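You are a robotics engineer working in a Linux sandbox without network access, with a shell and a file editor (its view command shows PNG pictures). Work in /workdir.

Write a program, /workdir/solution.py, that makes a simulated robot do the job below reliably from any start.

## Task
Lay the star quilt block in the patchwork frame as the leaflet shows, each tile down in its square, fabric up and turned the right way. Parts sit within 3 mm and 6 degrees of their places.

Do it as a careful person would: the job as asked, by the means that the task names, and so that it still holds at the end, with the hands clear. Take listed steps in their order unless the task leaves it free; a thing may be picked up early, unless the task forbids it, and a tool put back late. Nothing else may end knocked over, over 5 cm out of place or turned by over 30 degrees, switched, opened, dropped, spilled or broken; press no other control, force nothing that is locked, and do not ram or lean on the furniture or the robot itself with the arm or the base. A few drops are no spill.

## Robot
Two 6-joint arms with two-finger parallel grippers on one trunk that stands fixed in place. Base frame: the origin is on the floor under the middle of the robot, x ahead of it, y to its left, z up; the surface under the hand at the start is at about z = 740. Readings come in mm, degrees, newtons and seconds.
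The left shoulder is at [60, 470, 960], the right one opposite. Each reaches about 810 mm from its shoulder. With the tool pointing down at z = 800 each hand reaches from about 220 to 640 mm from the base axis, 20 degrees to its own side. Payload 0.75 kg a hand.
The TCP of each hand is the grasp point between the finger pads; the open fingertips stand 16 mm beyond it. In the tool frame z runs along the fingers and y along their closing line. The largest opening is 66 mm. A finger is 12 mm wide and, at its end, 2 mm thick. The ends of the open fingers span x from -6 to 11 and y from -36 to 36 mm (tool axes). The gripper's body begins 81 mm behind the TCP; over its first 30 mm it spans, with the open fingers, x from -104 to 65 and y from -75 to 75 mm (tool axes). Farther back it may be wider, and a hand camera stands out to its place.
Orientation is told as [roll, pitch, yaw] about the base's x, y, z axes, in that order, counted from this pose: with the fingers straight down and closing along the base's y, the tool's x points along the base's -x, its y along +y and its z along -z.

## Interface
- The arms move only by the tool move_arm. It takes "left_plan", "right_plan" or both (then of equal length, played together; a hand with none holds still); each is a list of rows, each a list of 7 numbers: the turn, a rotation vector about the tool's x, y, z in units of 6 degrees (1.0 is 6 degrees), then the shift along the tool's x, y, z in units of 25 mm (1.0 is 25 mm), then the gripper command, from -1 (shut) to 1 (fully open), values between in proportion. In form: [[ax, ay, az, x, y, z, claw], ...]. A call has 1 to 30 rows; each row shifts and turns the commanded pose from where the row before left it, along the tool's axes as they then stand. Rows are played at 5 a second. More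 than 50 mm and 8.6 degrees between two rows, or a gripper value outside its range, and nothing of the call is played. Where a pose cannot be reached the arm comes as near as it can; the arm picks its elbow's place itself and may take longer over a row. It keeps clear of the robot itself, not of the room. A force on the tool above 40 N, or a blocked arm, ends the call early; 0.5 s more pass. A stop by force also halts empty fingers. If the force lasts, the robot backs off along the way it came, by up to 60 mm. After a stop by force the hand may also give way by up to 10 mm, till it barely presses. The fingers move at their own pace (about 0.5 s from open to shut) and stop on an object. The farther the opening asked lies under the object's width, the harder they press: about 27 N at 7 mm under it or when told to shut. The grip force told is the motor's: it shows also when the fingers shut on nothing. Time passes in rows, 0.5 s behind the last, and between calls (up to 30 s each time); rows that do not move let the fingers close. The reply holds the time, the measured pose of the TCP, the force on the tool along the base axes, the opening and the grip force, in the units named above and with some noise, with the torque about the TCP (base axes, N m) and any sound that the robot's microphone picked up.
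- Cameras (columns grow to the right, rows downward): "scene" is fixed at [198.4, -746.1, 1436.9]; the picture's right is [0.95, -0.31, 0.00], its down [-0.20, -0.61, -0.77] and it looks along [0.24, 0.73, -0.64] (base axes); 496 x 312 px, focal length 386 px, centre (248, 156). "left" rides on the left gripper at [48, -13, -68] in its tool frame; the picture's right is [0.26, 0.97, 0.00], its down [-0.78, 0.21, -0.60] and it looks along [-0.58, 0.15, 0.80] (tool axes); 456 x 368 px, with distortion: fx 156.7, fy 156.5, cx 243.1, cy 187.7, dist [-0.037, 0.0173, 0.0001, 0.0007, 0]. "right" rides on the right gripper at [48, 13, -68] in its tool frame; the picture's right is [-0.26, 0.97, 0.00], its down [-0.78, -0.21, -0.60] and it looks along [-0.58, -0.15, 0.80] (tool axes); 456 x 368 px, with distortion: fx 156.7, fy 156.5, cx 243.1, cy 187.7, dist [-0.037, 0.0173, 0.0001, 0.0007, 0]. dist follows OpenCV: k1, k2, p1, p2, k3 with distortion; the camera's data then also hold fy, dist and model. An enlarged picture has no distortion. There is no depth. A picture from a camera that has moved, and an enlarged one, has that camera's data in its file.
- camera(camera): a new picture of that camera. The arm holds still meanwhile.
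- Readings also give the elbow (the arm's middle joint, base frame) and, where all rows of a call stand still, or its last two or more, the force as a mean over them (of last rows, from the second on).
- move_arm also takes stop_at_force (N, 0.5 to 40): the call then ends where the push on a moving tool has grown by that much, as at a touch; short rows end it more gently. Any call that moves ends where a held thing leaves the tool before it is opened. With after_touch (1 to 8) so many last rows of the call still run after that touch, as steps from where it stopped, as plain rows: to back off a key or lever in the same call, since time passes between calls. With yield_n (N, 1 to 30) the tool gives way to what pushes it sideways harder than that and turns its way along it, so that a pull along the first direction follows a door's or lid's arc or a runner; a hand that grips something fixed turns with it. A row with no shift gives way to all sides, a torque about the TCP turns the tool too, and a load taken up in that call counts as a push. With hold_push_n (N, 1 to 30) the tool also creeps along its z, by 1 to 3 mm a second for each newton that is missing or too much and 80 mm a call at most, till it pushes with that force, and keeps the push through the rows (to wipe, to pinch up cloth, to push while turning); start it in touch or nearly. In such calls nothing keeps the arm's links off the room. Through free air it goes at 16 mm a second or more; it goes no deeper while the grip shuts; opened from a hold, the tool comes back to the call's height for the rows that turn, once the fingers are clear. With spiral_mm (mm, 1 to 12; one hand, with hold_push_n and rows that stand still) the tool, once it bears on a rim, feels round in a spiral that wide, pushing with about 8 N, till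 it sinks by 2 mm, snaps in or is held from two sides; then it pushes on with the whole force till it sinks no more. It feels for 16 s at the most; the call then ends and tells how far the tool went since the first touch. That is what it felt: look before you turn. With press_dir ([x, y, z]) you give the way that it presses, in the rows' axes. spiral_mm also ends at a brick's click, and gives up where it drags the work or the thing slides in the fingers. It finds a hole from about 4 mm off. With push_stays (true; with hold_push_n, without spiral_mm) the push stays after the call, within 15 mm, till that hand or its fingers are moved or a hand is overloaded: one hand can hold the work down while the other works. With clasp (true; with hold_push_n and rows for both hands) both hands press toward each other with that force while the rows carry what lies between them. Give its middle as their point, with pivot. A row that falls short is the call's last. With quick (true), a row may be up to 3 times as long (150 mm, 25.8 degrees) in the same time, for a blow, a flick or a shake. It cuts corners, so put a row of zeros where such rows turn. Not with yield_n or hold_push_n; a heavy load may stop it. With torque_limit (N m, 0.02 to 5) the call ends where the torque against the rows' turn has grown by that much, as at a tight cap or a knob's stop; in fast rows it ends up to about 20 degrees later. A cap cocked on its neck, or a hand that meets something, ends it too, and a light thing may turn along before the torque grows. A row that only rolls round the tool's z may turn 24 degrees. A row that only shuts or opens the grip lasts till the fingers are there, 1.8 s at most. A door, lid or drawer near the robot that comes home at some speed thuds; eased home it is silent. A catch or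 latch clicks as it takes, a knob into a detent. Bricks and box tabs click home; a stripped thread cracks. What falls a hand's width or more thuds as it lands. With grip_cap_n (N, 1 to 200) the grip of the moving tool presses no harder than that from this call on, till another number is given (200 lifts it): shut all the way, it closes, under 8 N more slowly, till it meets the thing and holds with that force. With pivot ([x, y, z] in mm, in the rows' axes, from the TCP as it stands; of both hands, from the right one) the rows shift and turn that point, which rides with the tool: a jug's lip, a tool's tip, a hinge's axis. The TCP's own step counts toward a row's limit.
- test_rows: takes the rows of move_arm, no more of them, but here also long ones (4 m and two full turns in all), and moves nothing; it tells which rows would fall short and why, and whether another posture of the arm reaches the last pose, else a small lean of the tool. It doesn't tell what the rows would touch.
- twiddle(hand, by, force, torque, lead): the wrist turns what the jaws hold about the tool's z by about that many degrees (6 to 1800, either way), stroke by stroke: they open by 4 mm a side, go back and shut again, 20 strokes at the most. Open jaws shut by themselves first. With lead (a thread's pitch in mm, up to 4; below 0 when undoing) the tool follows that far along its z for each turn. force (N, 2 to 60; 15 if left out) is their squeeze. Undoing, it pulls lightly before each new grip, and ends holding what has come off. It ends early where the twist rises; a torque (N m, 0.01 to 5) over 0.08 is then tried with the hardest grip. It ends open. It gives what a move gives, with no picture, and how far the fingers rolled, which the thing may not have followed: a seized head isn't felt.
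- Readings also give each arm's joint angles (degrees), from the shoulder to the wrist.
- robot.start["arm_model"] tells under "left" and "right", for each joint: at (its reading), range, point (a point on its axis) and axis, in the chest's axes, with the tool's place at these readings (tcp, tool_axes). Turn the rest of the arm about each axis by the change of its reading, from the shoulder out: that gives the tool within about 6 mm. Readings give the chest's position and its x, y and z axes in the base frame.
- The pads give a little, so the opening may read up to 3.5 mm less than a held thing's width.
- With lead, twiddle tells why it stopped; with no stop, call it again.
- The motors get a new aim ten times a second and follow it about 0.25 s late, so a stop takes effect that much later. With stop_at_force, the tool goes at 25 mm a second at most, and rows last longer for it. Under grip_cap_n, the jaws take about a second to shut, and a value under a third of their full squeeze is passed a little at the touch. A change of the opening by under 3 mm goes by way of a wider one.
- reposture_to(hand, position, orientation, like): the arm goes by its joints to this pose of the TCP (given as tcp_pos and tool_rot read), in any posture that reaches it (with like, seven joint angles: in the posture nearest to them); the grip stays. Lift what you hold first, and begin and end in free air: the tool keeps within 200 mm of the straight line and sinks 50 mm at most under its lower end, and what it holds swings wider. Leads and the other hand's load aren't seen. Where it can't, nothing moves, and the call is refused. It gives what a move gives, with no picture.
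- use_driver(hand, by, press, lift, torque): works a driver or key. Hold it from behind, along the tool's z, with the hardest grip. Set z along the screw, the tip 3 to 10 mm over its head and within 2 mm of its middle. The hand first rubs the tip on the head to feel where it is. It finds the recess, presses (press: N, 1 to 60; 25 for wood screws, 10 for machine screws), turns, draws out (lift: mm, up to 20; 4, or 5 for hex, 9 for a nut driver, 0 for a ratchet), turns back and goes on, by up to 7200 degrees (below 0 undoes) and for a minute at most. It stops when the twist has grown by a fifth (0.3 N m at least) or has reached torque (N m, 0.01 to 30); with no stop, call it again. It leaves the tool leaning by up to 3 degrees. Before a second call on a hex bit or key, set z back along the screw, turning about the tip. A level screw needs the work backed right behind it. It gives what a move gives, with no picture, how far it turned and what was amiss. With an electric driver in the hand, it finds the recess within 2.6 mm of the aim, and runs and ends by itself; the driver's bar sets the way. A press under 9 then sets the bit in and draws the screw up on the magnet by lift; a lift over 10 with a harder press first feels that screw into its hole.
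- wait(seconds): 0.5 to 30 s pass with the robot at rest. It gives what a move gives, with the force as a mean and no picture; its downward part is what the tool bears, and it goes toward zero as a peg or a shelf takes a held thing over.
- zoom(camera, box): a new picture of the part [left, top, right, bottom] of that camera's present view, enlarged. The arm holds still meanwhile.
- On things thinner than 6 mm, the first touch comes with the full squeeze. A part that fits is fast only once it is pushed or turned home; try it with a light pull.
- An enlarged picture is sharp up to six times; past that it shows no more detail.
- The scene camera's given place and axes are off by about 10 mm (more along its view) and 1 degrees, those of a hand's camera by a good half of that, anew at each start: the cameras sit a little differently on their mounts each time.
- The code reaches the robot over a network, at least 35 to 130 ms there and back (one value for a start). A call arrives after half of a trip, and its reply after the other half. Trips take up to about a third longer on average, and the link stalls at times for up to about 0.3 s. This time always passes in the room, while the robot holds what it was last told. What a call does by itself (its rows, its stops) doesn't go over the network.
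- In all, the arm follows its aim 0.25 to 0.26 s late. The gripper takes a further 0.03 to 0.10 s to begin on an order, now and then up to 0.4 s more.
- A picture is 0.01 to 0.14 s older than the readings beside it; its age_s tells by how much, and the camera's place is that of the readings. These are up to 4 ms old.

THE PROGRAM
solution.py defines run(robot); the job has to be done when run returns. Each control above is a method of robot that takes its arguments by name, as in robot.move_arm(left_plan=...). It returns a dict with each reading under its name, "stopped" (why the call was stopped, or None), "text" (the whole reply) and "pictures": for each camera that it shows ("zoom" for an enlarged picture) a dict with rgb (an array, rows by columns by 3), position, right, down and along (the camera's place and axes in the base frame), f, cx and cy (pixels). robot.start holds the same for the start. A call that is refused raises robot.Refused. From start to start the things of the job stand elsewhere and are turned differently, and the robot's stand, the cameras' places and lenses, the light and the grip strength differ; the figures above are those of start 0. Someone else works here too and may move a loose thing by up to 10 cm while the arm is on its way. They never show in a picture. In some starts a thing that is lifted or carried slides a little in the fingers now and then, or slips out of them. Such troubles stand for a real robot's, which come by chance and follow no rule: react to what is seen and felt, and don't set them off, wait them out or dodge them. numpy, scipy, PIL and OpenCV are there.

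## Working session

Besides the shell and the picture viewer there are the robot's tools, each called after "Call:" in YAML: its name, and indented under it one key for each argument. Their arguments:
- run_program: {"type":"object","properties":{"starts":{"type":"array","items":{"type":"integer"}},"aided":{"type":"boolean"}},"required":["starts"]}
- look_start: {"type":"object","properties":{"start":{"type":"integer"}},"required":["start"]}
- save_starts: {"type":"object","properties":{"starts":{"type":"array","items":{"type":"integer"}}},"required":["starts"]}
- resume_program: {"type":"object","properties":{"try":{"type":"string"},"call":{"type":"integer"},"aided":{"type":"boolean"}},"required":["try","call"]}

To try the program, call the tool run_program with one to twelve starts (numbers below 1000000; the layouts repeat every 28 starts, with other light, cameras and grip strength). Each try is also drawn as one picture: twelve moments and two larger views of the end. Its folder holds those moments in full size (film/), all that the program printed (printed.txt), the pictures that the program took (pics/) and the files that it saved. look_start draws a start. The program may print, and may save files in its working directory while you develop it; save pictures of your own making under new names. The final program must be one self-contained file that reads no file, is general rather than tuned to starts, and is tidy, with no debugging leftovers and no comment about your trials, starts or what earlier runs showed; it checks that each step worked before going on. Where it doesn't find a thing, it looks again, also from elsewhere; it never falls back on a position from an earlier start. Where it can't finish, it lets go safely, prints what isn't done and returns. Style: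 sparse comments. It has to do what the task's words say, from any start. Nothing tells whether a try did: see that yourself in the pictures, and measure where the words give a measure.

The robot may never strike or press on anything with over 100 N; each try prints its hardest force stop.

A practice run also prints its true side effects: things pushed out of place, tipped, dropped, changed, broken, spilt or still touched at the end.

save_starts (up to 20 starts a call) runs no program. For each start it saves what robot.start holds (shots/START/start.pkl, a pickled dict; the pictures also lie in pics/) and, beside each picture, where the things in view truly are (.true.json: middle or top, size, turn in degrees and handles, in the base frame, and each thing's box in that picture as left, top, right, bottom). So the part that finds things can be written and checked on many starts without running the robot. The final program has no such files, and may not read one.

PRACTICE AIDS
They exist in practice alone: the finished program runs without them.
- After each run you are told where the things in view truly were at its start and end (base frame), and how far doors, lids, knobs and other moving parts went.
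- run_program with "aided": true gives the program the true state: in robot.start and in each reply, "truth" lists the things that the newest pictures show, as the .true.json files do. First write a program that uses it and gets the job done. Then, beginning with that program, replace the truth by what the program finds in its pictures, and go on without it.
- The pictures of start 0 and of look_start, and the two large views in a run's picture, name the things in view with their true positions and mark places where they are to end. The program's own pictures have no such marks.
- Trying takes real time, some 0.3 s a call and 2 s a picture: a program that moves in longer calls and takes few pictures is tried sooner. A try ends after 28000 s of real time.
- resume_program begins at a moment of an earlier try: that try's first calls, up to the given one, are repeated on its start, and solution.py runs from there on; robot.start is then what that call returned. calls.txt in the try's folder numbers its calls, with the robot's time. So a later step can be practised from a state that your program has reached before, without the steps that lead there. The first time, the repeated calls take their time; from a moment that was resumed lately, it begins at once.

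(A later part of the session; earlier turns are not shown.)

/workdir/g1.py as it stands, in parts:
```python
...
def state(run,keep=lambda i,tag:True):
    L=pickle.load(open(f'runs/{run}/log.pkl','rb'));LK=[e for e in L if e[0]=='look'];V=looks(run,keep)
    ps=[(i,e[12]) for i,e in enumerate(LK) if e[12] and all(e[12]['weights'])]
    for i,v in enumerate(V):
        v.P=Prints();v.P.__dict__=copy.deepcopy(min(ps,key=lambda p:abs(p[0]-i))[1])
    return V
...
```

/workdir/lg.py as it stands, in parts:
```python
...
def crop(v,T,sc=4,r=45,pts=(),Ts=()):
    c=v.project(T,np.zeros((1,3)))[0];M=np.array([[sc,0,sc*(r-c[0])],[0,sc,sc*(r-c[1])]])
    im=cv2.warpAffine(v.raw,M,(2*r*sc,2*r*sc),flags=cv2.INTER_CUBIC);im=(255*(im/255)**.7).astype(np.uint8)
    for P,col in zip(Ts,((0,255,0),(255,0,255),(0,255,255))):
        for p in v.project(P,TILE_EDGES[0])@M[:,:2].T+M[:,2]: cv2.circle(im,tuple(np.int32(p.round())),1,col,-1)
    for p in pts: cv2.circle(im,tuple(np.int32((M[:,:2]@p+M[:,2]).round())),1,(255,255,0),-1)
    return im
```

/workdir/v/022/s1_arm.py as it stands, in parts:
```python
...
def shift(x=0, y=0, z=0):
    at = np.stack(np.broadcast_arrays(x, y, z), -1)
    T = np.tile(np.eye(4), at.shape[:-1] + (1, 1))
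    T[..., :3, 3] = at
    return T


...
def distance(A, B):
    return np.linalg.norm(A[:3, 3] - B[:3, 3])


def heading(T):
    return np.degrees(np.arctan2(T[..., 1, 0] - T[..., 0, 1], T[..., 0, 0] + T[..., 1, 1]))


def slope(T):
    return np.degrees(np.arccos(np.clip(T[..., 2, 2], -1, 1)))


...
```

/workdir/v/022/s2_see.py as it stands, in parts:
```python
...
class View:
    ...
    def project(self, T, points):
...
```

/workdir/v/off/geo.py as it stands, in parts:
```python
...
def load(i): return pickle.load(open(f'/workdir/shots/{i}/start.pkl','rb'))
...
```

Call:
run_program:
  starts: [58,60,73,75,80,82]

```text
start 58: the program ran to its end; ended at 1109 s after 600 calls; force stops 0; side effects: none; picture: runs/022_start58/film.png
truly, at the start (base frame, mm): yellow and black patch tile middle [475.0, 160.0, 750.0], turned -180.0 degrees; red and white patch tile middle [315.0, -220.0, 750.0], turned 1.0 degrees; red and white patch tile middle [363.0, -307.0, 750.0], turned -21.0 degrees; green dotted patch tile middle [279.0, -323.0, 750.0], turned -77.0 degrees; yellow and black patch tile middle [395.0, 160.0, 750.0], turned -90.0 degrees; red and white patch tile middle [410.0, -211.0, 750.0], turned -173.0 degrees; red and white patch tile middle [474.0, 265.0, 750.0], turned 19.0 degrees; green dotted patch tile middle [395.0, 242.0, 750.0], turned 88.0 degrees; yellow and black patch tile middle [641.0, -285.0, 749.0], turned -23.0 degrees; red and white patch tile middle [317.0, 263.0, 750.0], turned 86.0 degrees; red and white patch tile middle [546.0, -365.0, 750.0], turned -100.0 degrees; green dotted patch tile middle [555.0, 160.0, 750.0], turned 92.0 degrees; yellow and black patch tile middle [475.0, -220.0,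 750.0], turned 177.0 degrees; red and white patch tile middle [586.0, 281.0, 750.0], turned 93.0 degrees; red and white patch tile middle [304.0, 156.0, 750.0], turned -99.0 degrees; green dotted patch tile middle [468.0, -369.0, 750.0], turned 67.0 degrees
truly, at the end (base frame, mm): yellow and black patch tile middle [401.0, 1.0, 758.0], turned 180.0 degrees; red and white patch tile middle [401.0, -122.0, 758.0], turned -90.0 degrees; red and white patch tile middle [341.0, -60.0, 758.0], turned 90.0 degrees; green dotted patch tile middle [341.0, -121.0, 758.0], turned 180.0 degrees; yellow and black patch tile middle [463.0, 1.0, 758.0], turned 90.0 degrees; red and white patch tile middle [524.0, -61.0, 758.0], turned 0.0 degrees; red and white patch tile middle [462.0, 62.0, 758.0], turned 90.0 degrees; green dotted patch tile middle [524.0, 62.0, 758.0], turned -1.0 degrees; yellow and black patch tile middle [462.0, -60.0, 758.0], turned 0.0 degrees; red and white patch tile middle [524.0, 1.0, 758.0], turned -90.0 degrees; red and white patch tile middle [462.0, -122.0, 758.0], turned 180.0 degrees; green dotted patch tile middle [341.0, 62.0, 758.0], turned 90.0 degrees; yellow and black patch tile middle [402.0, -60.0, 758.0], turned -90.0 degrees; red and white patch tile middle [340.0, 1.0, 758.0], turned 180.0 degrees; red and white patch tile middle [402.0, 62.0, 758.0], turned 0.0 degrees; green dotted patch tile middle [524.0, -122.0, 758.0], turned -90.0 degrees

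start 60: the program ran to its end; ended at 1946 s after 865 calls; force stops 0; side effects: none; picture: runs/022_start60/film.png
truly, at the start (base frame, mm): yellow and black patch tile middle [525.0, 160.0, 750.0], turned -180.0 degrees; red and white patch tile middle [368.0, -253.0, 750.0], turned 4.0 degrees; red and white patch tile middle [445.0, -302.0, 750.0], turned 177.0 degrees; green dotted patch tile middle [370.0, -336.0, 750.0], turned 148.0 degrees; yellow and black patch tile middle [445.0, 160.0, 750.0], turned -90.0 degrees; red and white patch tile middle [445.0, -220.0, 750.0], turned 93.0 degrees; red and white patch tile middle [525.0, 242.0, 750.0], turned -176.0 degrees; green dotted patch tile middle [445.0, 242.0, 750.0], turned 88.0 degrees; yellow and black patch tile middle [626.0, -202.0, 750.0], turned 98.0 degrees; red and white patch tile middle [350.0, 209.0, 750.0], turned 121.0 degrees; red and white patch tile middle [631.0, -299.0, 750.0], turned -161.0 degrees; green dotted patch tile middle [605.0, 160.0, 750.0], turned 92.0 degrees; yellow and black patch tile middle [521.0, -201.0, 750.0], turned 90.0 degrees; red and white patch tile middle [604.0, 326.0, 750.0], turned 33.0 degrees; red and white patch tile middle [312.0, 124.0, 750.0], turned 2.0 degrees; green dotted patch tile middle [525.0, -302.0, 750.0], turned 3.0 degrees
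truly, at the end (base frame, mm): yellow and black patch tile middle [454.0, 4.0, 758.0], turned -180.0 degrees; red and white patch tile middle [393.0, -58.0, 758.0], turned 90.0 degrees; red and white patch tile middle [515.0, -119.0, 758.0], turned -180.0 degrees; green dotted patch tile middle [577.0, -119.0, 758.0], turned -90.0 degrees; yellow and black patch tile middle [515.0, 3.0, 758.0], turned 90.0 degrees; red and white patch tile middle [577.0, -57.0, 758.0], turned 0.0 degrees; red and white patch tile middle [454.0, 65.0, 758.0], turned 0.0 degrees; green dotted patch tile middle [576.0, 65.0, 758.0], turned 0.0 degrees; yellow and black patch tile middle [455.0, -58.0, 758.0], turned -90.0 degrees; red and white patch tile middle [576.0, 4.0, 758.0], turned -90.0 degrees; red and white patch tile middle [454.0, -118.0, 758.0], turned -90.0 degrees; green dotted patch tile middle [392.0, 65.0, 758.0], turned 90.0 degrees; yellow and black patch tile middle [516.0, -57.0, 758.0], turned 0.0 degrees; red and white patch tile middle [515.0, 65.0, 758.0], turned 90.0 degrees; red and white patch tile middle [393.0, 3.0, 758.0], turned -180.0 degrees; green dotted patch tile middle [393.0, -119.0, 758.0], turned 180.0 degrees
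Not done: no yellow and black tile is down in row 2 from the far side, square 3 from the left.
Not done: no yellow and black tile is down in row 3 from the far side, square 2 from the left.

start 73: the program ran to its end; ended at 1571 s after 767 calls; force stops 0; side effects: none; picture: runs/022_start73/film.png
truly, at the start (base frame, mm): yellow and black patch tile middle [575.0, 210.0, 750.0], turned -180.0 degrees; red and white patch tile middle [415.0, -170.0, 750.0], turned 1.0 degrees; red and white patch tile middle [453.0, -269.0, 750.0], turned 0.0 degrees; green dotted patch tile middle [372.0, -255.0, 750.0], turned 15.0 degrees; yellow and black patch tile middle [495.0, 210.0, 750.0], turned -90.0 degrees; red and white patch tile middle [495.0, -170.0, 750.0], turned 93.0 degrees; red and white patch tile middle [575.0, 292.0, 750.0], turned -176.0 degrees; green dotted patch tile middle [495.0, 292.0, 750.0], turned 88.0 degrees; yellow and black patch tile middle [678.0, -171.0, 750.0], turned -145.0 degrees; red and white patch tile middle [415.0, 273.0, 750.0], turned 89.0 degrees; red and white patch tile middle [695.0, -340.0, 750.0], turned -96.0 degrees; green dotted patch tile middle [655.0, 210.0, 750.0], turned 92.0 degrees; yellow and black patch tile middle [575.0, -170.0, 750.0], turned 177.0 degrees; red and white patch tile middle [722.0, 291.0, 750.0], turned 165.0 degrees; red and white patch tile middle [415.0, 210.0, 750.0], turned 87.0 degrees; green dotted patch tile middle [621.0, -265.0, 750.0], turned 28.0 degrees
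truly, at the end (base frame, mm): yellow and black patch tile middle [500.0, 52.0, 758.0], turned -180.0 degrees; red and white patch tile middle [561.0, -71.0, 758.0], turned -180.0 degrees; red and white patch tile middle [499.0, -71.0, 758.0], turned -90.0 degrees; green dotted patch tile middle [622.0, -71.0, 758.0], turned -90.0 degrees; yellow and black patch tile middle [560.0, 51.0, 758.0], turned 91.0 degrees; red and white patch tile middle [439.0, -11.0, 758.0], turned 90.0 degrees; red and white patch tile middle [499.0, 112.0, 758.0], turned 0.0 degrees; green dotted patch tile middle [622.0, 113.0, 758.0], turned 1.0 degrees; yellow and black patch tile middle [499.0, -10.0, 758.0], turned -90.0 degrees; red and white patch tile middle [561.0, 112.0, 758.0], turned 90.0 degrees; red and white patch tile middle [622.0, -9.0, 758.0], turned 0.0 degrees; green dotted patch tile middle [438.0, 112.0, 758.0], turned 90.0 degrees; yellow and black patch tile middle [561.0, -11.0, 758.0], turned 0.0 degrees; red and white patch tile middle [438.0, 51.0, 758.0], turned 180.0 degrees; red and white patch tile middle [622.0, 52.0, 758.0], turned -90.0 degrees; green dotted patch tile middle [438.0, -71.0, 758.0], turned 180.0 degrees

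start 75: the program ran to its end; ended at 1347 s after 629 calls; force stops 0; side effects: none; picture: runs/022_start75/film.png
truly, at the start (base frame, mm): yellow and black patch tile middle [575.0, 160.0, 750.0], turned -180.0 degrees; red and white patch tile middle [415.0, -220.0, 750.0], turned 1.0 degrees; red and white patch tile middle [504.0, -294.0, 750.0], turned 85.0 degrees; green dotted patch tile middle [395.0, -303.0, 750.0], turned 18.0 degrees; yellow and black patch tile middle [495.0, 160.0, 750.0], turned -90.0 degrees; red and white patch tile middle [493.0, -199.0, 750.0], turned -12.0 degrees; red and white patch tile middle [570.0, 322.0, 750.0], turned -26.0 degrees; green dotted patch tile middle [470.0, 308.0, 750.0], turned -171.0 degrees; yellow and black patch tile middle [655.0, -220.0, 750.0], turned 0.0 degrees; red and white patch tile middle [415.0, 242.0, 750.0], turned 89.0 degrees; red and white patch tile middle [687.0, -311.0, 750.0], turned 49.0 degrees; green dotted patch tile middle [655.0, 160.0, 750.0], turned 92.0 degrees; yellow and black patch tile middle [575.0, -220.0, 750.0], turned 177.0 degrees; red and white patch tile middle [615.0, 242.0, 750.0], turned -168.0 degrees; red and white patch tile middle [434.0, 180.0, 750.0], turned 180.0 degrees; green dotted patch tile middle [575.0, -302.0, 750.0], turned 3.0 degrees
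truly, at the end (base frame, mm): yellow and black patch tile middle [564.0, 2.0, 758.0], turned 90.0 degrees; red and white patch tile middle [564.0, -121.0, 758.0], turned -179.0 degrees; red and white patch tile middle [503.0, -120.0, 758.0], turned -90.0 degrees; green dotted patch tile middle [625.0, -120.0, 758.0], turned -90.0 degrees; yellow and black patch tile middle [503.0, 2.0, 758.0], turned -180.0 degrees; red and white patch tile middle [441.0, -59.0, 758.0], turned 90.0 degrees; red and white patch tile middle [564.0, 64.0, 758.0], turned 90.0 degrees; green dotted patch tile middle [625.0, 64.0, 758.0], turned 0.0 degrees; yellow and black patch tile middle [564.0, -59.0, 758.0], turned 0.0 degrees; red and white patch tile middle [441.0, 2.0, 758.0], turned -180.0 degrees; red and white patch tile middle [625.0, -59.0, 758.0], turned 0.0 degrees; green dotted patch tile middle [441.0, 63.0, 758.0], turned 90.0 degrees; yellow and black patch tile middle [503.0, -59.0, 758.0], turned -90.0 degrees; red and white patch tile middle [625.0, 2.0, 758.0], turned -91.0 degrees; red and white patch tile middle [503.0, 63.0, 758.0], turned 0.0 degrees; green dotted patch tile middle [442.0, -120.0, 758.0], turned -180.0 degrees

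start 80: the program ran to its end; ended at 608 s after 268 calls; force stops 0; side effects: none; picture: runs/022_start80/film.png
truly, at the start (base frame, mm): yellow and black patch tile middle [475.0, 260.0, 750.0], turned -180.0 degrees; red and white patch tile middle [315.0, -120.0, 750.0], turned 1.0 degrees; red and white patch tile middle [395.0, -202.0, 750.0], turned 177.0 degrees; green dotted patch tile middle [315.0, -202.0, 750.0], turned 2.0 degrees; yellow and black patch tile middle [395.0, 260.0, 750.0], turned -90.0 degrees; red and white patch tile middle [395.0, -120.0, 750.0], turned 93.0 degrees; red and white patch tile middle [514.0, 349.0, 750.0], turned 72.0 degrees; green dotted patch tile middle [390.0, 371.0, 750.0], turned -88.0 degrees; yellow and black patch tile middle [560.0, -100.0, 750.0], turned 105.0 degrees; red and white patch tile middle [288.0, 422.0, 750.0], turned -16.0 degrees; red and white patch tile middle [567.0, -180.0, 750.0], turned 71.0 degrees; green dotted patch tile middle [589.0, 243.0, 750.0], turned 96.0 degrees; yellow and black patch tile middle [475.0, -120.0, 750.0], turned 177.0 degrees; red and white patch tile middle [633.0, 384.0, 749.0], turned -177.0 degrees; red and white patch tile middle [315.0, 260.0, 750.0], turned 87.0 degrees; green dotted patch tile middle [475.0, -202.0, 750.0], turned 3.0 degrees
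truly, at the end (base frame, mm): yellow and black patch tile middle [463.0, 101.0, 758.0], turned 89.0 degrees; red and white patch tile middle [315.0, -120.0, 750.0], turned 1.0 degrees; red and white patch tile middle [395.0, -202.0, 750.0], turned 177.0 degrees; green dotted patch tile middle [315.0, -202.0, 750.0], turned 2.0 degrees; yellow and black patch tile middle [401.0, 40.0, 758.0], turned -90.0 degrees; red and white patch tile middle [389.0, -124.0, 750.0], turned 96.0 degrees; red and white patch tile middle [514.0, 349.0, 750.0], turned 72.0 degrees; green dotted patch tile middle [390.0, 371.0, 750.0], turned -88.0 degrees; yellow and black patch tile middle [402.0, 101.0, 758.0], turned 180.0 degrees; red and white patch tile middle [288.0, 422.0, 750.0], turned -16.0 degrees; green dotted patch tile middle [589.0, 243.0, 750.0], turned 96.0 degrees; yellow and black patch tile middle [457.0, -89.0, 756.0], turned -161.0 degrees; red and white patch tile middle [633.0, 384.0, 749.0], turned -177.0 degrees; red and white patch tile middle [315.0, 260.0, 750.0], turned 87.0 degrees; green dotted patch tile middle [475.0, -202.0, 750.0], turned 3.0 degrees; red fabric middle [614.0, -473.0, 761.0], its own corners [[676.0, -525.0, 754.0], [622.0, -379.0, 743.0], [614.0, -515.0, 785.0], [592.0, -632.0, 741.0]], 20% lying open
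Not done: no green tile is down in row 1 from the far side, square 1 from the left.
Not done: no red and white tile is down in row 1 from the far side, square 2 from the left.
Not done: no red and white tile is down in row 1 from the far side, square 3 from the left.
Not done: no green tile is down in row 1 from the far side, square 4 from the left.
Not done: no red and white tile is down in row 2 from the far side, square 1 from the left.
Not done: no yellow and black tile is down in row 2 from the far side, square 3 from the left.
Not done: no red and white tile is down in row 2 from the far side, square 4 from the left.
Not done: no red and white tile is down in row 3 from the far side, square 1 from the left.
Not done: no red and white tile is down in row 3 from the far side, square 4 from the left.
Not done: no green tile is down in row 4 from the far side, square 1 from the left.
Not done: no red and white tile is down in row 4 from the far side, square 2 from the left.
Not done: no red and white tile is down in row 4 from the far side, square 3 from the left.
Not done: no green tile is down in row 4 from the far side, square 4 from the left.

start 82: the program ran to its end; ended at 1138 s after 615 calls; force stops 0; side effects: none; picture: runs/022_start82/film.png
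truly, at the start (base frame, mm): yellow and black patch tile middle [475.0, 210.0, 750.0], turned -180.0 degrees; red and white patch tile middle [315.0, -170.0, 750.0], turned 1.0 degrees; red and white patch tile middle [375.0, -304.0, 750.0], turned 4.0 degrees; green dotted patch tile middle [304.0, -302.0, 750.0], turned -165.0 degrees; yellow and black patch tile middle [406.0, 221.0, 750.0], turned -28.0 degrees; red and white patch tile middle [408.0, -183.0, 750.0], turned 177.0 degrees; red and white patch tile middle [474.0, 335.0, 750.0], turned -27.0 degrees; green dotted patch tile middle [395.0, 292.0, 750.0], turned 88.0 degrees; yellow and black patch tile middle [555.0, -170.0, 750.0], turned 0.0 degrees; red and white patch tile middle [313.0, 324.0, 750.0], turned 121.0 degrees; red and white patch tile middle [707.0, -238.0, 747.0], turned 60.0 degrees; green dotted patch tile middle [562.0, 200.0, 750.0], turned -134.0 degrees; yellow and black patch tile middle [475.0, -170.0, 750.0], turned 177.0 degrees; red and white patch tile middle [559.0, 314.0, 750.0], turned 121.0 degrees; red and white patch tile middle [322.0, 223.0, 750.0], turned 65.0 degrees; green dotted patch tile middle [506.0, -269.0, 750.0], turned 163.0 degrees
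truly, at the end (base frame, mm): yellow and black patch tile middle [462.0, 50.0, 758.0], turned 90.0 degrees; red and white patch tile middle [340.0, 50.0, 758.0], turned -180.0 degrees; red and white patch tile middle [401.0, -72.0, 758.0], turned -90.0 degrees; green dotted patch tile middle [524.0, -71.0, 758.0], turned -90.0 degrees; yellow and black patch tile middle [401.0, 51.0, 758.0], turned 180.0 degrees; red and white patch tile middle [462.0, -72.0, 758.0], turned -180.0 degrees; red and white patch tile middle [462.0, 112.0, 758.0], turned 90.0 degrees; green dotted patch tile middle [340.0, 112.0, 758.0], turned 90.0 degrees; yellow and black patch tile middle [402.0, -10.0, 758.0], turned -90.0 degrees; red and white patch tile middle [524.0, 50.0, 758.0], turned -90.0 degrees; red and white patch tile middle [523.0, -10.0, 758.0], turned 0.0 degrees; yellow and black patch tile middle [462.0, -11.0, 758.0], turned 0.0 degrees; red and white patch tile middle [401.0, 111.0, 758.0], turned 0.0 degrees; red and white patch tile middle [340.0, -10.0, 758.0], turned 90.0 degrees; green dotted patch tile middle [340.0, -72.0, 758.0], turned 180.0 degrees; red fabric middle [614.0, -523.0, 761.0], its own corners [[676.0, -575.0, 754.0], [622.0, -429.0, 743.0], [614.0, -565.0, 785.0], [592.0, -682.0, 741.0]], 20% lying open
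```

```bash
cd /workdir && cut -c1-170 runs/022_start80/say.txt | grep -v "^new" | head -120
```

```text
frame [430.2  75.3] 24 22 0.6 1.1
tiles [4 8 4]
pick left 0 [470.7 266.6] 270.0 0.0 0.0 [-0.1 -0.1  0.1 -0.4 -0.2 -0.9] w 47.0 True
  lay 0 tip 0 [ -0.8  -0.3  -0.    0.7  -0.5 -16.4]
  lay 1 tip 0 [0.1 0.1 0.1 0.  0.1 1.3]
  seat 5 [-0.2  0.1 -0.3 -0.4 -0.1 -0.1] up 0.0 1.00 2 turn 0.0
pick right 0 [ 475.9 -115.4] 0.0 9.0 0.0 [ 0.1  0.   0.1  1.  -0.6 -1.1] w 46.9 True
TEST DROP [423.5 -94.9 792.7]
STOP None [422.8 -93.9 791.9] 0.1
found 0 [432.5 -91.7 767.3] 19.4 31.1
pick right 0 [561.5 -93.9] 90.0 27.0 0.0 [-0.   0.2  0.1  0.   0.2  0.5] w 46.9 True
  lay 0 tip 0 [  0.3  -0.3  -0.    0.5   1.3 -13. ]
  lay 1 tip 0 [-0.2  0.1 -0.1 -0.3 -0.1  1.3]
  seat 9 [-0.3  0.1 -0.  -0.5 -0.  -0.1] up 0.0 1.00 2 turn 0.0
pick left 0 [390.4 265.7] 0.0 0.0 0.0 [ 0.2  0.3 -0.  -0.9 -1.3  0.1] w 47.0 True
  lay 0 tip 0 [  0.1   0.1   0.4  -0.2   3.8 -24. ]
  lay 1 tip 0 [-0.1 -0.1 -0.1 -0.  -0.5 -1.2]
  seat 10 [ 0.2  0.   0.2 -0.4 -0.1 -0.2] up -0.1 1.00 2 turn 0.0
gone 1 [ 395.6 -115.9  757.3]
pick right 0 [432.5 -91.7] 270.0 36.0 0.0 [-0.3 -0.2 -0.1  0.7  0.2 -0.7] w 14.0 False
gone 0 [432.6 -92.2 766.9]
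found 1 [ 390.6 -119.9  758.2] -83.3 0.0
pick right 0 [432.6 -92.2] 180.0 36.0 0.0 [0. 0. 0. 0. 0. 0.] w 58.4 False
```

```bash
cd /workdir && cut -c1-150 runs/022_start60/say.txt | grep -v "^new" | grep -v "  lay " | tail -110
```

```text
STOP None [ 488.6 -220.1  795.1] 0.0
found 1 [ 489.7 -221.2  757.4] 141.0 0.0
pick right 1 [ 489.7 -221.2] 0.0 27.0 0.0 [-0.2  0.  -0.2  0.7 -0.3 -0.5] w 47.0 True
  seat 2 [ 0.2 -0.2 -0.2 -0.6 -0.3 -0.1] up 0.0 1.00 2 turn 0.0
pick right 1 [ 453.5 -299.7] 270.0 0.0 0.0 [ 0.1  0.  -0.2  0.6  0.2 -1.2] w 46.9 True
  seat 7 [ 0.1 -0.   0.  -0.3 -0.1 -0.3] up -0.2 1.00 2 turn 0.0
pick right 1 [ 641.5 -295.9] 180.0 9.0 0.0 [-1.6  0.5  9.7  1.5 -0.4 -1.3] w 49.1 True
TEST DROP [ 537.8 -192.8  789.4]
STOP None [ 537.4 -192.   792.1] 0.1
found 1 [ 538.8 -192.6  756.8] -147.4 0.0
pick right 1 [ 538.8 -192.6] 270.0 0.0 0.0 [ 0.2  0.   0.1 -0.4 -1.  -1.7] w 46.8 True
  seat 11 [ 0.  -0.1  0.   0.4  0.2 -0.1] up -0.0 1.00 2 turn 0.0
pick left 1 [530.1 249.1] 90.0 0.0 0.0 [-0.4 -0.2  0.1 -0.8  0.4 -0.2] w 46.8 True
  seat 8 [ 0.3 -0.6  0.2  0.1 -0.2  0.1] up 0.5 0.99 2 turn 0.0
pick left 1 [608.9 332.9] 180.0 9.0 0.0 [-0.1  0.3  0.1  0.7 -0.4  1.1] w 47.0 True
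TEST DROP [524.8  90.4 789.9]
STOP None [525.6  91.1 790.5] 0.0
found 1 [525.5  91.3 769.4] -95.3 0.0
pick left 1 [525.5  91.3] 270.0 9.0 0.0 [ 0.1 -0.  -0.1 -0.6  0.5 -0.2] w 46.7 True
  seat 4 [-0.4  0.5 -0.2  0.  -0.2 -0.2] up 0.2 0.99 2 turn 0.0
pick left 1 [318.6 127.2] 0.0 0.0 0.0 [-0.1  0.1  0.1 -0.7 -0.4  0.3] w 46.9 True
  seat 13 [-0.3  0.3 -0.   0.1 -0.  -0.2] up 0.1 1.00 2 turn 0.0
pick right 1 [ 375.9 -251.2] 270.0 0.0 0.0 [-0.4  0.2 -0.2 -0.   1.4 -1.4] w 47.0 True
TEST DROP [395.  -70.4 793. ]
STOP None [395.6 -70.3 793.3] 0.2
found 1 [395.7 -66.8 767.9] -92.2 0.0
pick right 1 [395.7 -66.8] 270.0 0.0 0.0 [ 4.7 -0.1 -0.   0.   1.  -0.6] w 47.7 True
  seat 14 [-0.1  0.   0.   0.   0.4  0. ] up 0.1 1.00 2 turn 0.0
pick left 2 [610.6 166.3] 180.0 18.0 0.0 [-0.1 -0.2  0.  -1.3  0.3  1.6] w 46.9 True
  seat 12 [-0.2 -0.1 -0.2 -0.  -0.1 -0.1] up 0.0 0.93 2 turn 0.0
pick right 2 [ 377.6 -336.4] 270.0 0.0 0.0 [-0.2 -0.   0.1 -0.3 -1.2 -0.2] w 47.2 True
TEST DROP [ 390.7 -192.9  796.4]
STOP None [ 390.3 -192.8  796.1] 0.2
found 2 [ 390.3 -192.6  757. ] 80.1 0.0
pick right 2 [ 534.4 -298.6] 270.0 0.0 0.0 [ 0.1  0.4  0.1 -0.8 -0.1  0.9] w 46.9 True
  seat 15 [ 0.1 -0.1 -0.3 -0.1  0.3  0.1] up 0.1 0.97 2 turn 0.0
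pick left 2 [449.6 247. ] 270.0 27.0 0.0 [-0.1 -0.1  0.  -1.   0.4  1.4] w 46.8 True
  seat 0 [-0.7  0.2  0.1  0.4  0.2 -0. ] up 0.3 0.94 2 turn 0.0
pick right 2 [ 390.3 -192.6] 0.0 18.0 0.0 [ 0.1  0.3  0.2  0.  -0.2  1.4] w 46.7 True
TEST DROP [ 554.6 -127.3  791.1]
STOP None [ 556.  -126.3  790.5] 0.0
found 2 [ 561.1 -126.1  775.1] 165.5 18.6
pick right 2 [ 561.1 -126.1] 0.0 36.0 0.0 [ 0.1  0.2  0.2 -0.2 -0.1  0.1] w 46.7 True
  seat 3 [ 0.3 -0.5  0.5 -0.   0.2  0. ] up 0.3 0.95 2 turn 0.0
inspect 6
  seat 12 [-0.4 -0.2 -0.2 -0.  -0.1 -0. ] up 0.2 0.98 2 turn 0.0
  seat 7 [-0.3  0.1  0.1 -0.3 -0.4 -0.4] up -0.3 1.00 2 turn 0.0
  seat 15 [ 0.4 -0.6 -0.3 -0.1  0.3  0. ] up 0.5 0.98 1 turn 0.0
  seat 0 [-0.2 -0.2  0.   0.3  0.3 -0.1] up 0.0 0.97 2 turn 0.0
  seat 8 [ 0.  -0.9  0.3 -0.1 -0.3 -0.5] up -0.1 0.99 1 turn 0.0
  NOT SEEN 6
  seat 1 [ 0.2  0.2 -0.1  0.2 -0.  -0.3] up -0.1 1.00 3 turn 0.0
  seat 13 [ 0.1 -0.8  0.2 -0.  -0.  -0.2] up 0.1 1.00 3 turn 0.0
  NOT SEEN 9
  NOT SEEN 10
  NOT SEEN 5
  seat 2 [-0.4 -0.   0.1 -0.5 -0.3  0.2] up 0.4 1.00 3 turn 0.0
  seat 11 [-0.5  0.3  0.2  0.6  0.  -0. ] up 0.3 1.00 2 turn 0.0
  seat 4 [-0.5 -0.1 -0.2  0.  -0.2  0.2] up 0.4 0.99 3 turn 0.0
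  seat 14 [-0.2  0.5 -0.   0.   0.5  0.1] up 0.4 1.00 3 turn 0.0
  seat 3 [-0.4 -0.1  0.6  0.   0.3 -0. ] up 0.2 0.96 2 turn 0.0
found 0 [520.2   5.9 762.5] 90.1 4.8
gone 0 [520.2   5.9 762.5]
found 0 [456.9   5.5 763.1] -179.5 16.6
gone 0 [456.9   5.5 763.1]
found 0 [454.9   3.9 762. ] 179.9 0.0
found 0 [460.7 -58.3 761.7] -90.1 0.0
gone 0 [460.7 -58.3 761.7]
found 0 [522.9 -54.9 761.6] -0.1 0.0
gone 0 [522.9 -54.9 761.6]
push right 0 [458.6   6.6 761.6] [-3.2 -2.1  0. ] 0.3 10.0
  pressed [ 0.8 -0.6  0.   1.2  1.3  4. ] [1.5, 1.1, 15.5]
  seat 9 [ 3.5 -4.8  0.2 -0.4 -0.8 -0.5] up 3.0 0.90 2 turn 0.0
  NOT SEATED
push right 0 [448.3   0.1 766.2] [-1.2 -2.4  0. ] 0.3 10.0
  pressed [ 0.2 -0.9  0.1  1.3 -1.4 -0.5] [0.4, 0.6, 19.0]
  seat 9 [ 4.2 -5.2  0.2  0.1 -0.3 -0.6] up 3.3 0.90 2 turn 0.0
  NOT SEATED
gone 0 [458.4   7.6 764.9]
pick right 0 [458.4   7.6] 0.0 18.0 10.0 [ 4.8  0.   1.5  0.6  0.  -2. ] w 58.0 False
found 0 [458.8 -56.2 762.5] -90.2 0.0
push left 0 [458.8 -56.2 762.5] [0.3 3.9 0. ] 0.7 20.0
  pressed [-1.  -0.4  0.   1.4 -0.7  2.5] [1.3, -1.9, 15.9]
  seat 10 [-2.8  1.6 -0.9  0.9  0.7 -0.3] up 1.6 0.93 2 turn 0.0
found 0 [459.    6.6 762.6] -179.5 19.7
found 0 [522.5   7.3 761.9] 90.8 4.8
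gone 0 [522.5   7.3 761.9]
found 0 [520.7 -58.7 761.9] 0.6 0.0
gone 0 [520.7 -58.7 761.9]
gone 0 [458.6   8.4 761.6]
found 0 [522.5 -52.4 763.1] 0.6 0.0
push right 0 [522.5 -52.4 763.1] [-2.4 -3.4  0. ] 0.3 10.0
  pressed [ 0.7 -0.8  0.2  0.2  1.5  2.6] [4.9, 4.7, 12.4]
  seat 6 [-3.7  2.7 -0.3  1.1  0.5 -0.3] up 2.4 0.89 2 turn 0.0
  NOT SEATED
push right 0 [516.3 -62.8 765.8] [-2.9 -1.5  0. ] 0.3 10.0
  pressed [ 0.5 -0.6 -0.3  2.1 -0.2 -0.1] [5.6, 4.9, 9.8]
  seat 6 [-4.3  2.9 -0.3  0.7  0.2 -0. ] up 3.0 0.89 2 turn 0.0
  NOT SEATED
found 0 [521.7  10.  761.9] 89.6 0.0
pick right 0 [522.9 -53.3] 270.0 18.0 10.0 [ 0.   0.   0.   0.8  0.  -2.4] w 58.1 False
push right 0 [521.7  10.  761.9] [-0.2 -3.9  0. ] 1.0 30.0
  pressed [ 0.8 -0.9  0.2  0.5  3.3  4.3] [2.6, 5.4, 10.1]
  seat 5 [ 1.8  0.4 -0.   0.2 -0.6 -0.6] up 0.3 0.88 2 turn 0.0
push right 0 [527.2 -42.7 764.2] [0.4 1.7 0. ] 0.7 20.0
  pressed [ 0.3 -0.4 -0.1  2.2  3.6  2.2] [-8.9, -9.7, 3.8]
  seat 6 [-3.3  3.  -0.2  1.1  0.7 -0.2] up 2.4 0.90 2 turn 0.0
  NOT SEATED
gone 0 [523.5 -52.3 765.2]
pick right 0 [523.5 -52.3] 180.0 18.0 10.0 [ 4.8  0.   1.5  0.6  0.  -2. ] w 57.9 False
```

View /workdir/runs/022_start80/film.png

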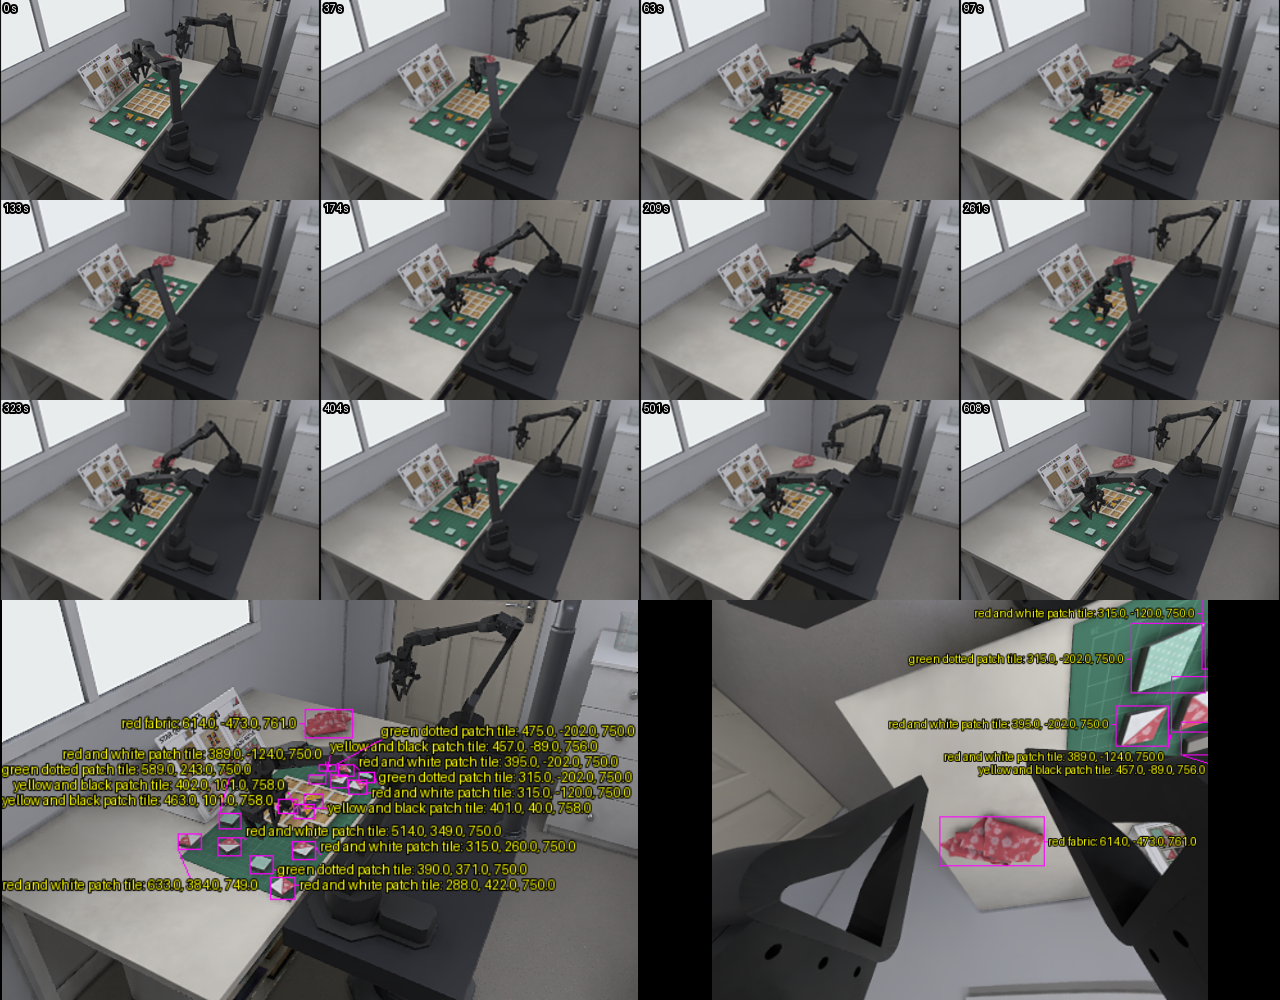

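```bash
cd /workdir && cat > h1.py <<'E'
from g1 import *
L=pickle.load(open('runs/022_start60/log.pkl','rb'));n=-1;ims=[];last=None
for e in L:
    if e[0]=='look':
        n+=1
        if e[12] and e[12]['weights'][0]!=last:
            last=e[12]['weights'][0];P=e[12]['sums'][0]/last;print(n,e[1],'%.2f'%last);ims.append(cv2.resize(np.clip(np.exp(P)-20,0,255).astype(np.uint8),(150,150)))
    if e[0]=='print' and e[5]==0 and n>=0: print('    ',n,e[1],e[3][:3,3].round(),'h%.0f s%.0f ag %.2f sh %.2f d%.0f'%(heading(e[3]),slope(e[3]),e[4],e[6],e[7]))
    if n>140: break
cv2.imwrite('v/f1.png',np.hstack(ims)[...,::-1])
E
timeout 200 python3 h1.py | head -90; grep -v "^new" runs/022_start60/say.txt | grep -v "  lay " | cut -c1-130| head -40
```

```text
0 pick 0.03
     0 0 [ 529. -198.  757.] h90 s1 ag 0.96 sh 0.69 d117
     5 0 [ 635. -197.  757.] h99 s2 ag 0.97 sh 0.69 d125
     6 0 [431. -88. 770.] h-83 s1 ag 0.98 sh 0.26 d177
     7 0 [431. -87. 770.] h-82 s1 ag 0.97 sh 0.24 d119
     12 0 [531. 165. 757.] h-179 s1 ag 0.98 sh 0.55 d113
     18 0 [451. 164. 757.] h-89 s2 ag 0.98 sh 0.60 d108
     19 0 [503.  27. 775.] h108 s14 ag 0.99 sh 0.50 d182
     19 0 [480.  32. 715.] h-33 s7 ag 0.21 sh 0.34 d178
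     19 1 [480.  32. 714.] h-32 s2 ag 0.19 sh 0.34 d178
     19 2 [478.  19. 796.] h-5 s72 ag 0.00 sh 0.34 d178
     19 3 [481.  20. 772.] h-17 s63 ag 0.13 sh 0.34 d178
     19 0 [442. -23. 754.] h59 s6 ag 0.16 sh 0.34 d180
     19 1 [445. -18. 762.] h52 s2 ag 0.22 sh 0.34 d180
     19 2 [451. -20. 783.] h53 s69 ag 0.11 sh 0.34 d180
     19 3 [450. -20. 780.] h54 s67 ag 0.10 sh 0.34 d180
     19 0 [477.  37. 742.] h-32 s7 ag 0.10 sh 0.31 d166
     19 1 [476.  34. 766.] h-30 s11 ag 0.05 sh 0.31 d166
     19 2 [480.  26. 762.] h-9 s66 ag 0.17 sh 0.31 d166
     19 3 [480.  32. 739.] h-12 s60 ag 0.16 sh 0.31 d166
     19 0 [443. -23. 755.] h58 s12 ag 0.16 sh 0.32 d169
     19 1 [442. -23. 753.] h57 s4 ag 0.17 sh 0.32 d169
     19 2 [453. -16. 770.] h42 s71 ag 0.43 sh 0.32 d169
     19 3 [450. -20. 781.] h52 s71 ag 0.05 sh 0.32 d169
     19 0 [443. -22. 755.] h55 s10 ag 0.20 sh 0.18 d158
     19 1 [443. -22. 753.] h56 s6 ag 0.17 sh 0.18 d158
     19 2 [446. -33. 745.] h41 s72 ag 0.24 sh 0.18 d158
     19 3 [449. -28. 768.] h41 s75 ag 0.23 sh 0.18 d158
     20 0 [503.  27. 775.] h108 s16 ag 0.98 sh 0.28 d102
     20 0 [436. -28. 745.] h40 s29 ag 0.24 sh 0.21 d151
     20 1 [437. -30. 749.] h38 s12 ag 0.12 sh 0.21 d151
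     20 2 [432. -37. 742.] h57 s48 ag 0.21 sh 0.21 d151
     20 3 [455. -19. 771.] h55 s54 ag -0.01 sh 0.21 d151
     31 0 [480. -80. 776.] h136 s3 ag 0.19 sh 0.28 d219
     31 1 [480. -78. 770.] h135 s2 ag 0.24 sh 0.28 d219
     31 2 [488. -57. 755.] h155 s28 ag 0.30 sh 0.28 d219
     31 3 [490. -68. 770.] h135 s16 ag 0.01 sh 0.28 d219
     31 0 [480. -85. 779.] h136 s4 ag 0.22 sh 0.26 d208
     31 1 [480. -84. 777.] h135 s5 ag 0.23 sh 0.26 d208
     31 2 [488. -88. 786.] h111 s54 ag 0.13 sh 0.26 d208
     31 3 [488. -88. 786.] h111 s54 ag 0.13 sh 0.26 d208
     56 0 [521. -14. 743.] h114 s15 ag 0.32 sh 0.17 d148
     56 1 [522. -13. 744.] h115 s13 ag 0.31 sh 0.17 d148
     56 2 [519.   6. 765.] h90 s0 ag 0.98 sh 0.17 d148
     68 0 [462. -13. 743.] h50 s13 ag 0.39 sh 0.46 d197
     68 1 [464. -10. 735.] h50 s12 ag 0.36 sh 0.46 d197
     68 2 [461. -13. 745.] h50 s14 ag 0.39 sh 0.46 d197
     68 3 [441. -37. 784.] h41 s60 ag 0.19 sh 0.46 d197
     68 4 [440. -31. 783.] h46 s65 ag -0.09 sh 0.46 d197
     69 0 [450. -11. 751.] h48 s10 ag 0.63 sh 0.61 d131
     69 1 [450. -17. 761.] h46 s3 ag 0.62 sh 0.61 d131
     69 2 [449. -18. 761.] h37 s17 ag 0.59 sh 0.61 d131
     69 3 [451. -24. 773.] h39 s16 ag 0.45 sh 0.61 d131
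76 lay 0.04
     80 0 [486. -59. 757.] h137 s5 ag 0.09 sh 0.56 d240
     80 1 [483. -64. 765.] h140 s9 ag 0.16 sh 0.56 d240
     80 2 [483. -65. 765.] h141 s9 ag 0.16 sh 0.56 d240
     80 3 [481. -70. 776.] h139 s23 ag 0.29 sh 0.56 d240
     80 4 [488. -59. 760.] h140 s17 ag 0.10 sh 0.56 d240
84 frame_view 0.05
     92 0 [478. -61. 754.] h138 s7 ag 0.76 sh 0.54 d205
     92 1 [478. -61. 754.] h138 s8 ag 0.77 sh 0.54 d205
     92 2 [478. -61. 754.] h138 s6 ag 0.76 sh 0.54 d205
     92 3 [491. -75. 784.] h143 s74 ag 0.67 sh 0.54 d205
     92 4 [490. -72. 782.] h144 s73 ag 0.69 sh 0.54 d205
     92 0 [442. -12. 753.] h43 s8 ag 0.71 sh 0.37 d238
     92 1 [445. -16. 759.] h44 s3 ag 0.67 sh 0.37 d238
     92 2 [464. -44. 794.] h12 s53 ag -0.47 sh 0.37 d238
     92 3 [464. -44. 794.] h12 s53 ag -0.47 sh 0.37 d238
     92 0 [459. -30. 783.] h48 s11 ag 0.58 sh 0.08 d224
     92 1 [447. -18. 762.] h45 s1 ag 0.65 sh 0.08 d224
     92 2 [463. -33. 787.] h11 s55 ag 0.71 sh 0.08 d224
     92 3 [463. -33. 787.] h11 s55 ag 0.71 sh 0.08 d224
     92 0 [460. -33. 788.] h45 s11 ag 0.59 sh 0.32 d212
     92 1 [459. -32. 786.] h45 s10 ag 0.59 sh 0.32 d212
     92 2 [466. -37. 794.] h13 s54 ag 0.68 sh 0.32 d212
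     92 3 [466. -37. 794.] h13 s54 ag 0.68 sh 0.32 d212
     93 0 [479. -62. 759.] h136 s2 ag 0.69 sh 0.54 d185
     93 1 [479. -62. 760.] h136 s2 ag 0.69 sh 0.54 d185
     93 2 [479. -62. 760.] h136 s2 ag 0.69 sh 0.54 d185
     93 3 [489. -72. 774.] h151 s27 ag 0.63 sh 0.54 d185
     93 4 [489. -72. 773.] h151 s26 ag 0.63 sh 0.54 d185
95 lay 0.06
     104 0 [518.   5. 764.] h89 s2 ag 0.61 sh 0.50 d179
     104 1 [517.   7. 774.] h90 s11 ag 0.63 sh 0.50 d179
     104 2 [518.   5. 764.] h89 s2 ag 0.62 sh 0.50 d179
     104 3 [517.   7. 774.] h90 s11 ag 0.63 sh 0.50 d179
     104 4 [516.   8. 775.] h90 s13 ag 0.64 sh 0.50 d179
     104 0 [457.   5. 763.] h-180 s4 ag 0.82 sh 0.61 d176
     104 1 [457.   5. 762.] h-180 s3 ag 0.82 sh 0.61 d176
frame [488.7 -25.7] 24 22 0.9 1.2
tiles [4 8 4]
pick right 0 [ 529.4 -197.3] 180.0 9.0 0.0 [-0.   0.1  0.1 -0.9 -0.1  1.4] w 46.9 True
  seat 6 [-0.4  0.4  0.2  0.7 -0.2 -0. ] up 0.3 0.98 2 turn 0.0
pick right 0 [ 635.4 -197.3] 90.0 18.0 0.0 [-0.1  0.2  0.1 -0.4  0.5  0.8] w 47.1 True
TEST DROP [431.4 -87.5 793.2]
STOP None [432.4 -87.1 793.1] 0.0
found 0 [431.1 -87.7 769.7] -82.5 0.0
pick right 0 [431.1 -87.7] 270.0 0.0 0.0 [-0.4 -0.3  0.3 -0.4  0.5 -0. ] w 46.8 True
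  seat 10 [ 0.5 -0.3 -0.3  0.5  0.5 -0.1] up 0.3 0.98 2 turn 0.0
pick left 0 [530.5 165.6] 270.0 9.0 0.0 [ 0.1 -0.2 -0.   0.8 -0.8 -0.3] w 46.8 True
  seat 9 [ 0.2  0.1  0.1 -0.3  0.2 -0.4] up -0.2 0.98 2 turn 0.0
pick left 0 [450.2 164.6] 90.0 27.0 0.0 [ 0.2  0.6 -0.1  0.4  1.5 -0.3] w 46.8 True
TEST DROP [499.6  27.  792.7]
STOP None [500.   26.3 790.3] 0.0
found 0 [503.3  27.1 775.4] 108.3 13.7
pick left 0 [503.3  27.1] 0.0 27.0 0.0 [-0.  -0.  -0.1 -1.5 -1.2  0.4] w 47.2 True
  seat 5 [-0.1  0.  -0.1 -0.1 -0.4 -0.3] up -0.2 0.99 2 turn 0.0
pick left 1 [354.4 213.6] 90.0 36.0 10.0 [-0.1  0.3 -0.3  0.4  0.9 -0.7] w 47.2 True
  seat 1 [-0.3 -0.2 -0.1  0.1  0.1 -0.3] up -0.1 0.99 2 turn 0.0
pick right 1 [ 453.1 -217.9] 0.0 27.0 0.0 [-0.  -0.3  0.1 -1.7  0.2  0.3] w 47.1 True
TEST DROP [ 488.3 -220.2  794.5]
STOP None [ 488.6 -220.1  795.1] 0.0
found 1 [ 489.7 -221.2  757.4] 141.0 0.0
pick right 1 [ 489.7 -221.2] 0.0 27.0 0.0 [-0.2  0.  -0.2  0.7 -0.3 -0.5] w 47.0 True
  seat 2 [ 0.2 -0.2 -0.2 -0.6 -0.3 -0.1] up 0.0 1.00 2 turn 0.0
pick right 1 [ 453.5 -299.7] 270.0 0.0 0.0 [ 0.1  0.  -0.2  0.6  0.2 -1.2] w 46.9 True
  seat 7 [ 0.1 -0.   0.  -0.3 -0.1 -0.3] up -0.2 1.00 2 turn 0.0
pick right 1 [ 641.5 -295.9] 180.0 9.0 0.0 [-1.6  0.5  9.7  1.5 -0.4 -1.3] w 49.1 True
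TEST DROP [ 537.8 -192.8  789.4]
STOP None [ 537.4 -192.   792.1] 0.1
found 1 [ 538.8 -192.6  756.8] -147.4 0.0
pick right 1 [ 538.8 -192.6] 270.0 0.0 0.0 [ 0.2  0.   0.1 -0.4 -1.  -1.7] w 46.8 True
  seat 11 [ 0.  -0.1  0.   0.4  0.2 -0.1] up -0.0 1.00 2 turn 0.0
pick left 1 [530.1 249.1] 90.0 0.0 0.0 [-0.4 -0.2  0.1 -0.8  0.4 -0.2] w 46.8 True
  seat 8 [ 0.3 -0.6  0.2  0.1 -0.2  0.1] up 0.5 0.99 2 turn 0.0
pick left 1 [608.9 332.9] 180.0 9.0 0.0 [-0.1  0.3  0.1  0.7 -0.4  1.1] w 47.0 True
TEST DROP [524.8  90.4 789.9]
STOP None [525.6  91.1 790.5] 0.0
found 1 [525.5  91.3 769.4] -95.3 0.0Traceback (most recent call last):
  File "/workdir/h1.py", line 8, in <module>
    if e[0]=='print' and e[5]==0 and n>=0: print('    ',n,e[1],e[3][:3,3].round(),'h%.0f s%.0f ag %.2f sh %.2f d%.0f'%(heading(e[3]),slope(e[3]),e[4],e[6],e[7]))
                                           ~~~~~^^^^^^^^^^^^^^^^^^^^^^^^^^^^^^^^^^^^^^^^^^^^^^^^^^^^^^^^^^^^^^^^^^^^^^^^^^^^^^^^^^^^^^^^^^^^^^^^^^^^^^^^^^^^^^^^^
BrokenPipeError: [Errno 32] Broken pipe
```

View /workdir/v/f1.png

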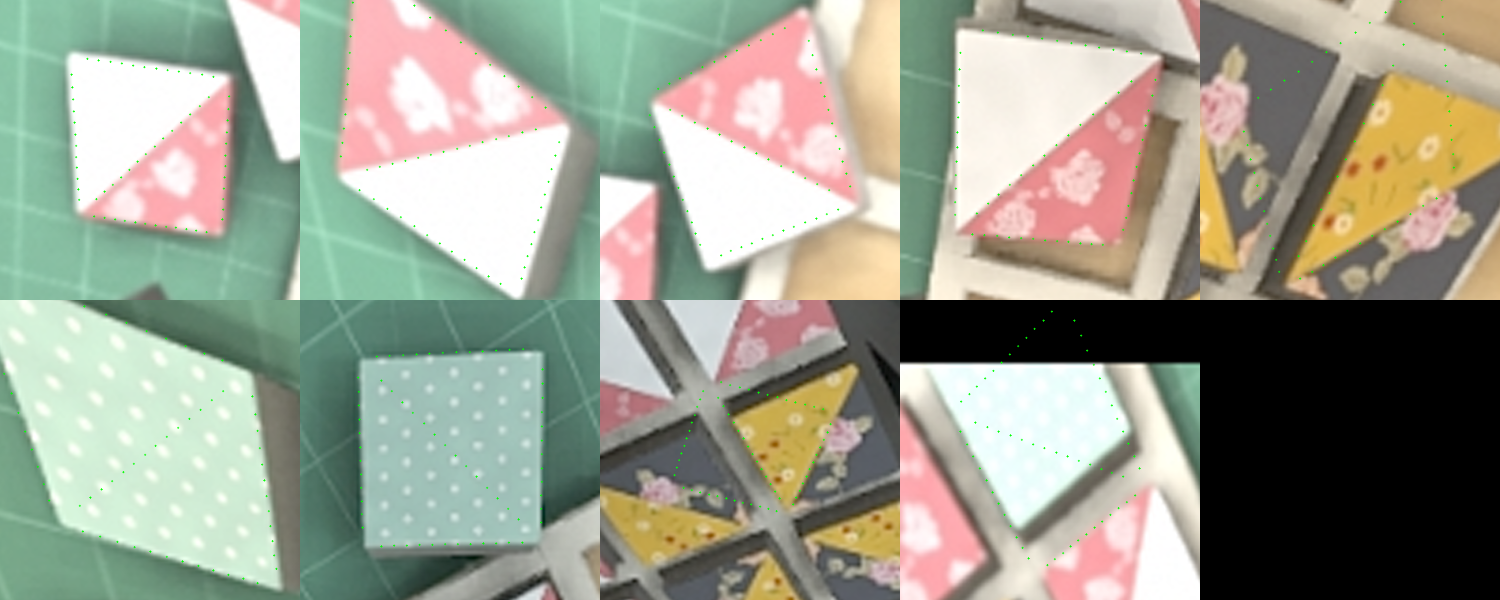

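```bash
cd /workdir && cat > h2.py <<'E'
from g1 import *
V=state('022_start80');ims=[]
for i,v in enumerate(V):
    if i<12: continue
    T=shift(461,-85,765) if i>=18 else shift(432,-92,767)
    c=v.project(T,np.zeros((1,3)))[0]
    if not(30<c[0]<426 and 30<c[1]<338) or not v.free[int(c[1]),int(c[0])] or distance(T,v.T)>260: continue
    im=cv2.resize(crop(v,T,4,50),(250,250));cv2.putText(im,'%d %s'%(i,v.tag),(3,14),0,.5,(0,255,255),1);ims.append(im)
    print(i,v.tag,v.arm.name,'%.0f'%distance(T,v.T),[(e[1],'%.2f'%e[4],'s%.0f'%slope(e[3])) for e in v.after if e[0]=='print' and e[5]==0 and distance(e[2],T)<45])
ims=ims[:24];ims+=[ims[0]*0]*(-len(ims)%6)
cv2.imwrite('v/f1.png',np.vstack([np.hstack(ims[i:i+6]) for i in range(0,len(ims),6)])[...,::-1])
E
timeout 200 python3 h2.py
```

```text
13 lay left 205 []
14 lay left 198 []
15 frame_view left 220 []
17 pick right 113 [(0, '0.99', 's31')]
18 pick right 113 []
19 hunt right 180 []
21 hunt right 186 []
24 hunt right 254 []
27 hunt right 253 []
57 hunt right 254 []
58 hunt right 230 []
59 hunt right 226 []
60 hunt right 157 []
61 hunt right 158 []
63 hunt right 220 []
```

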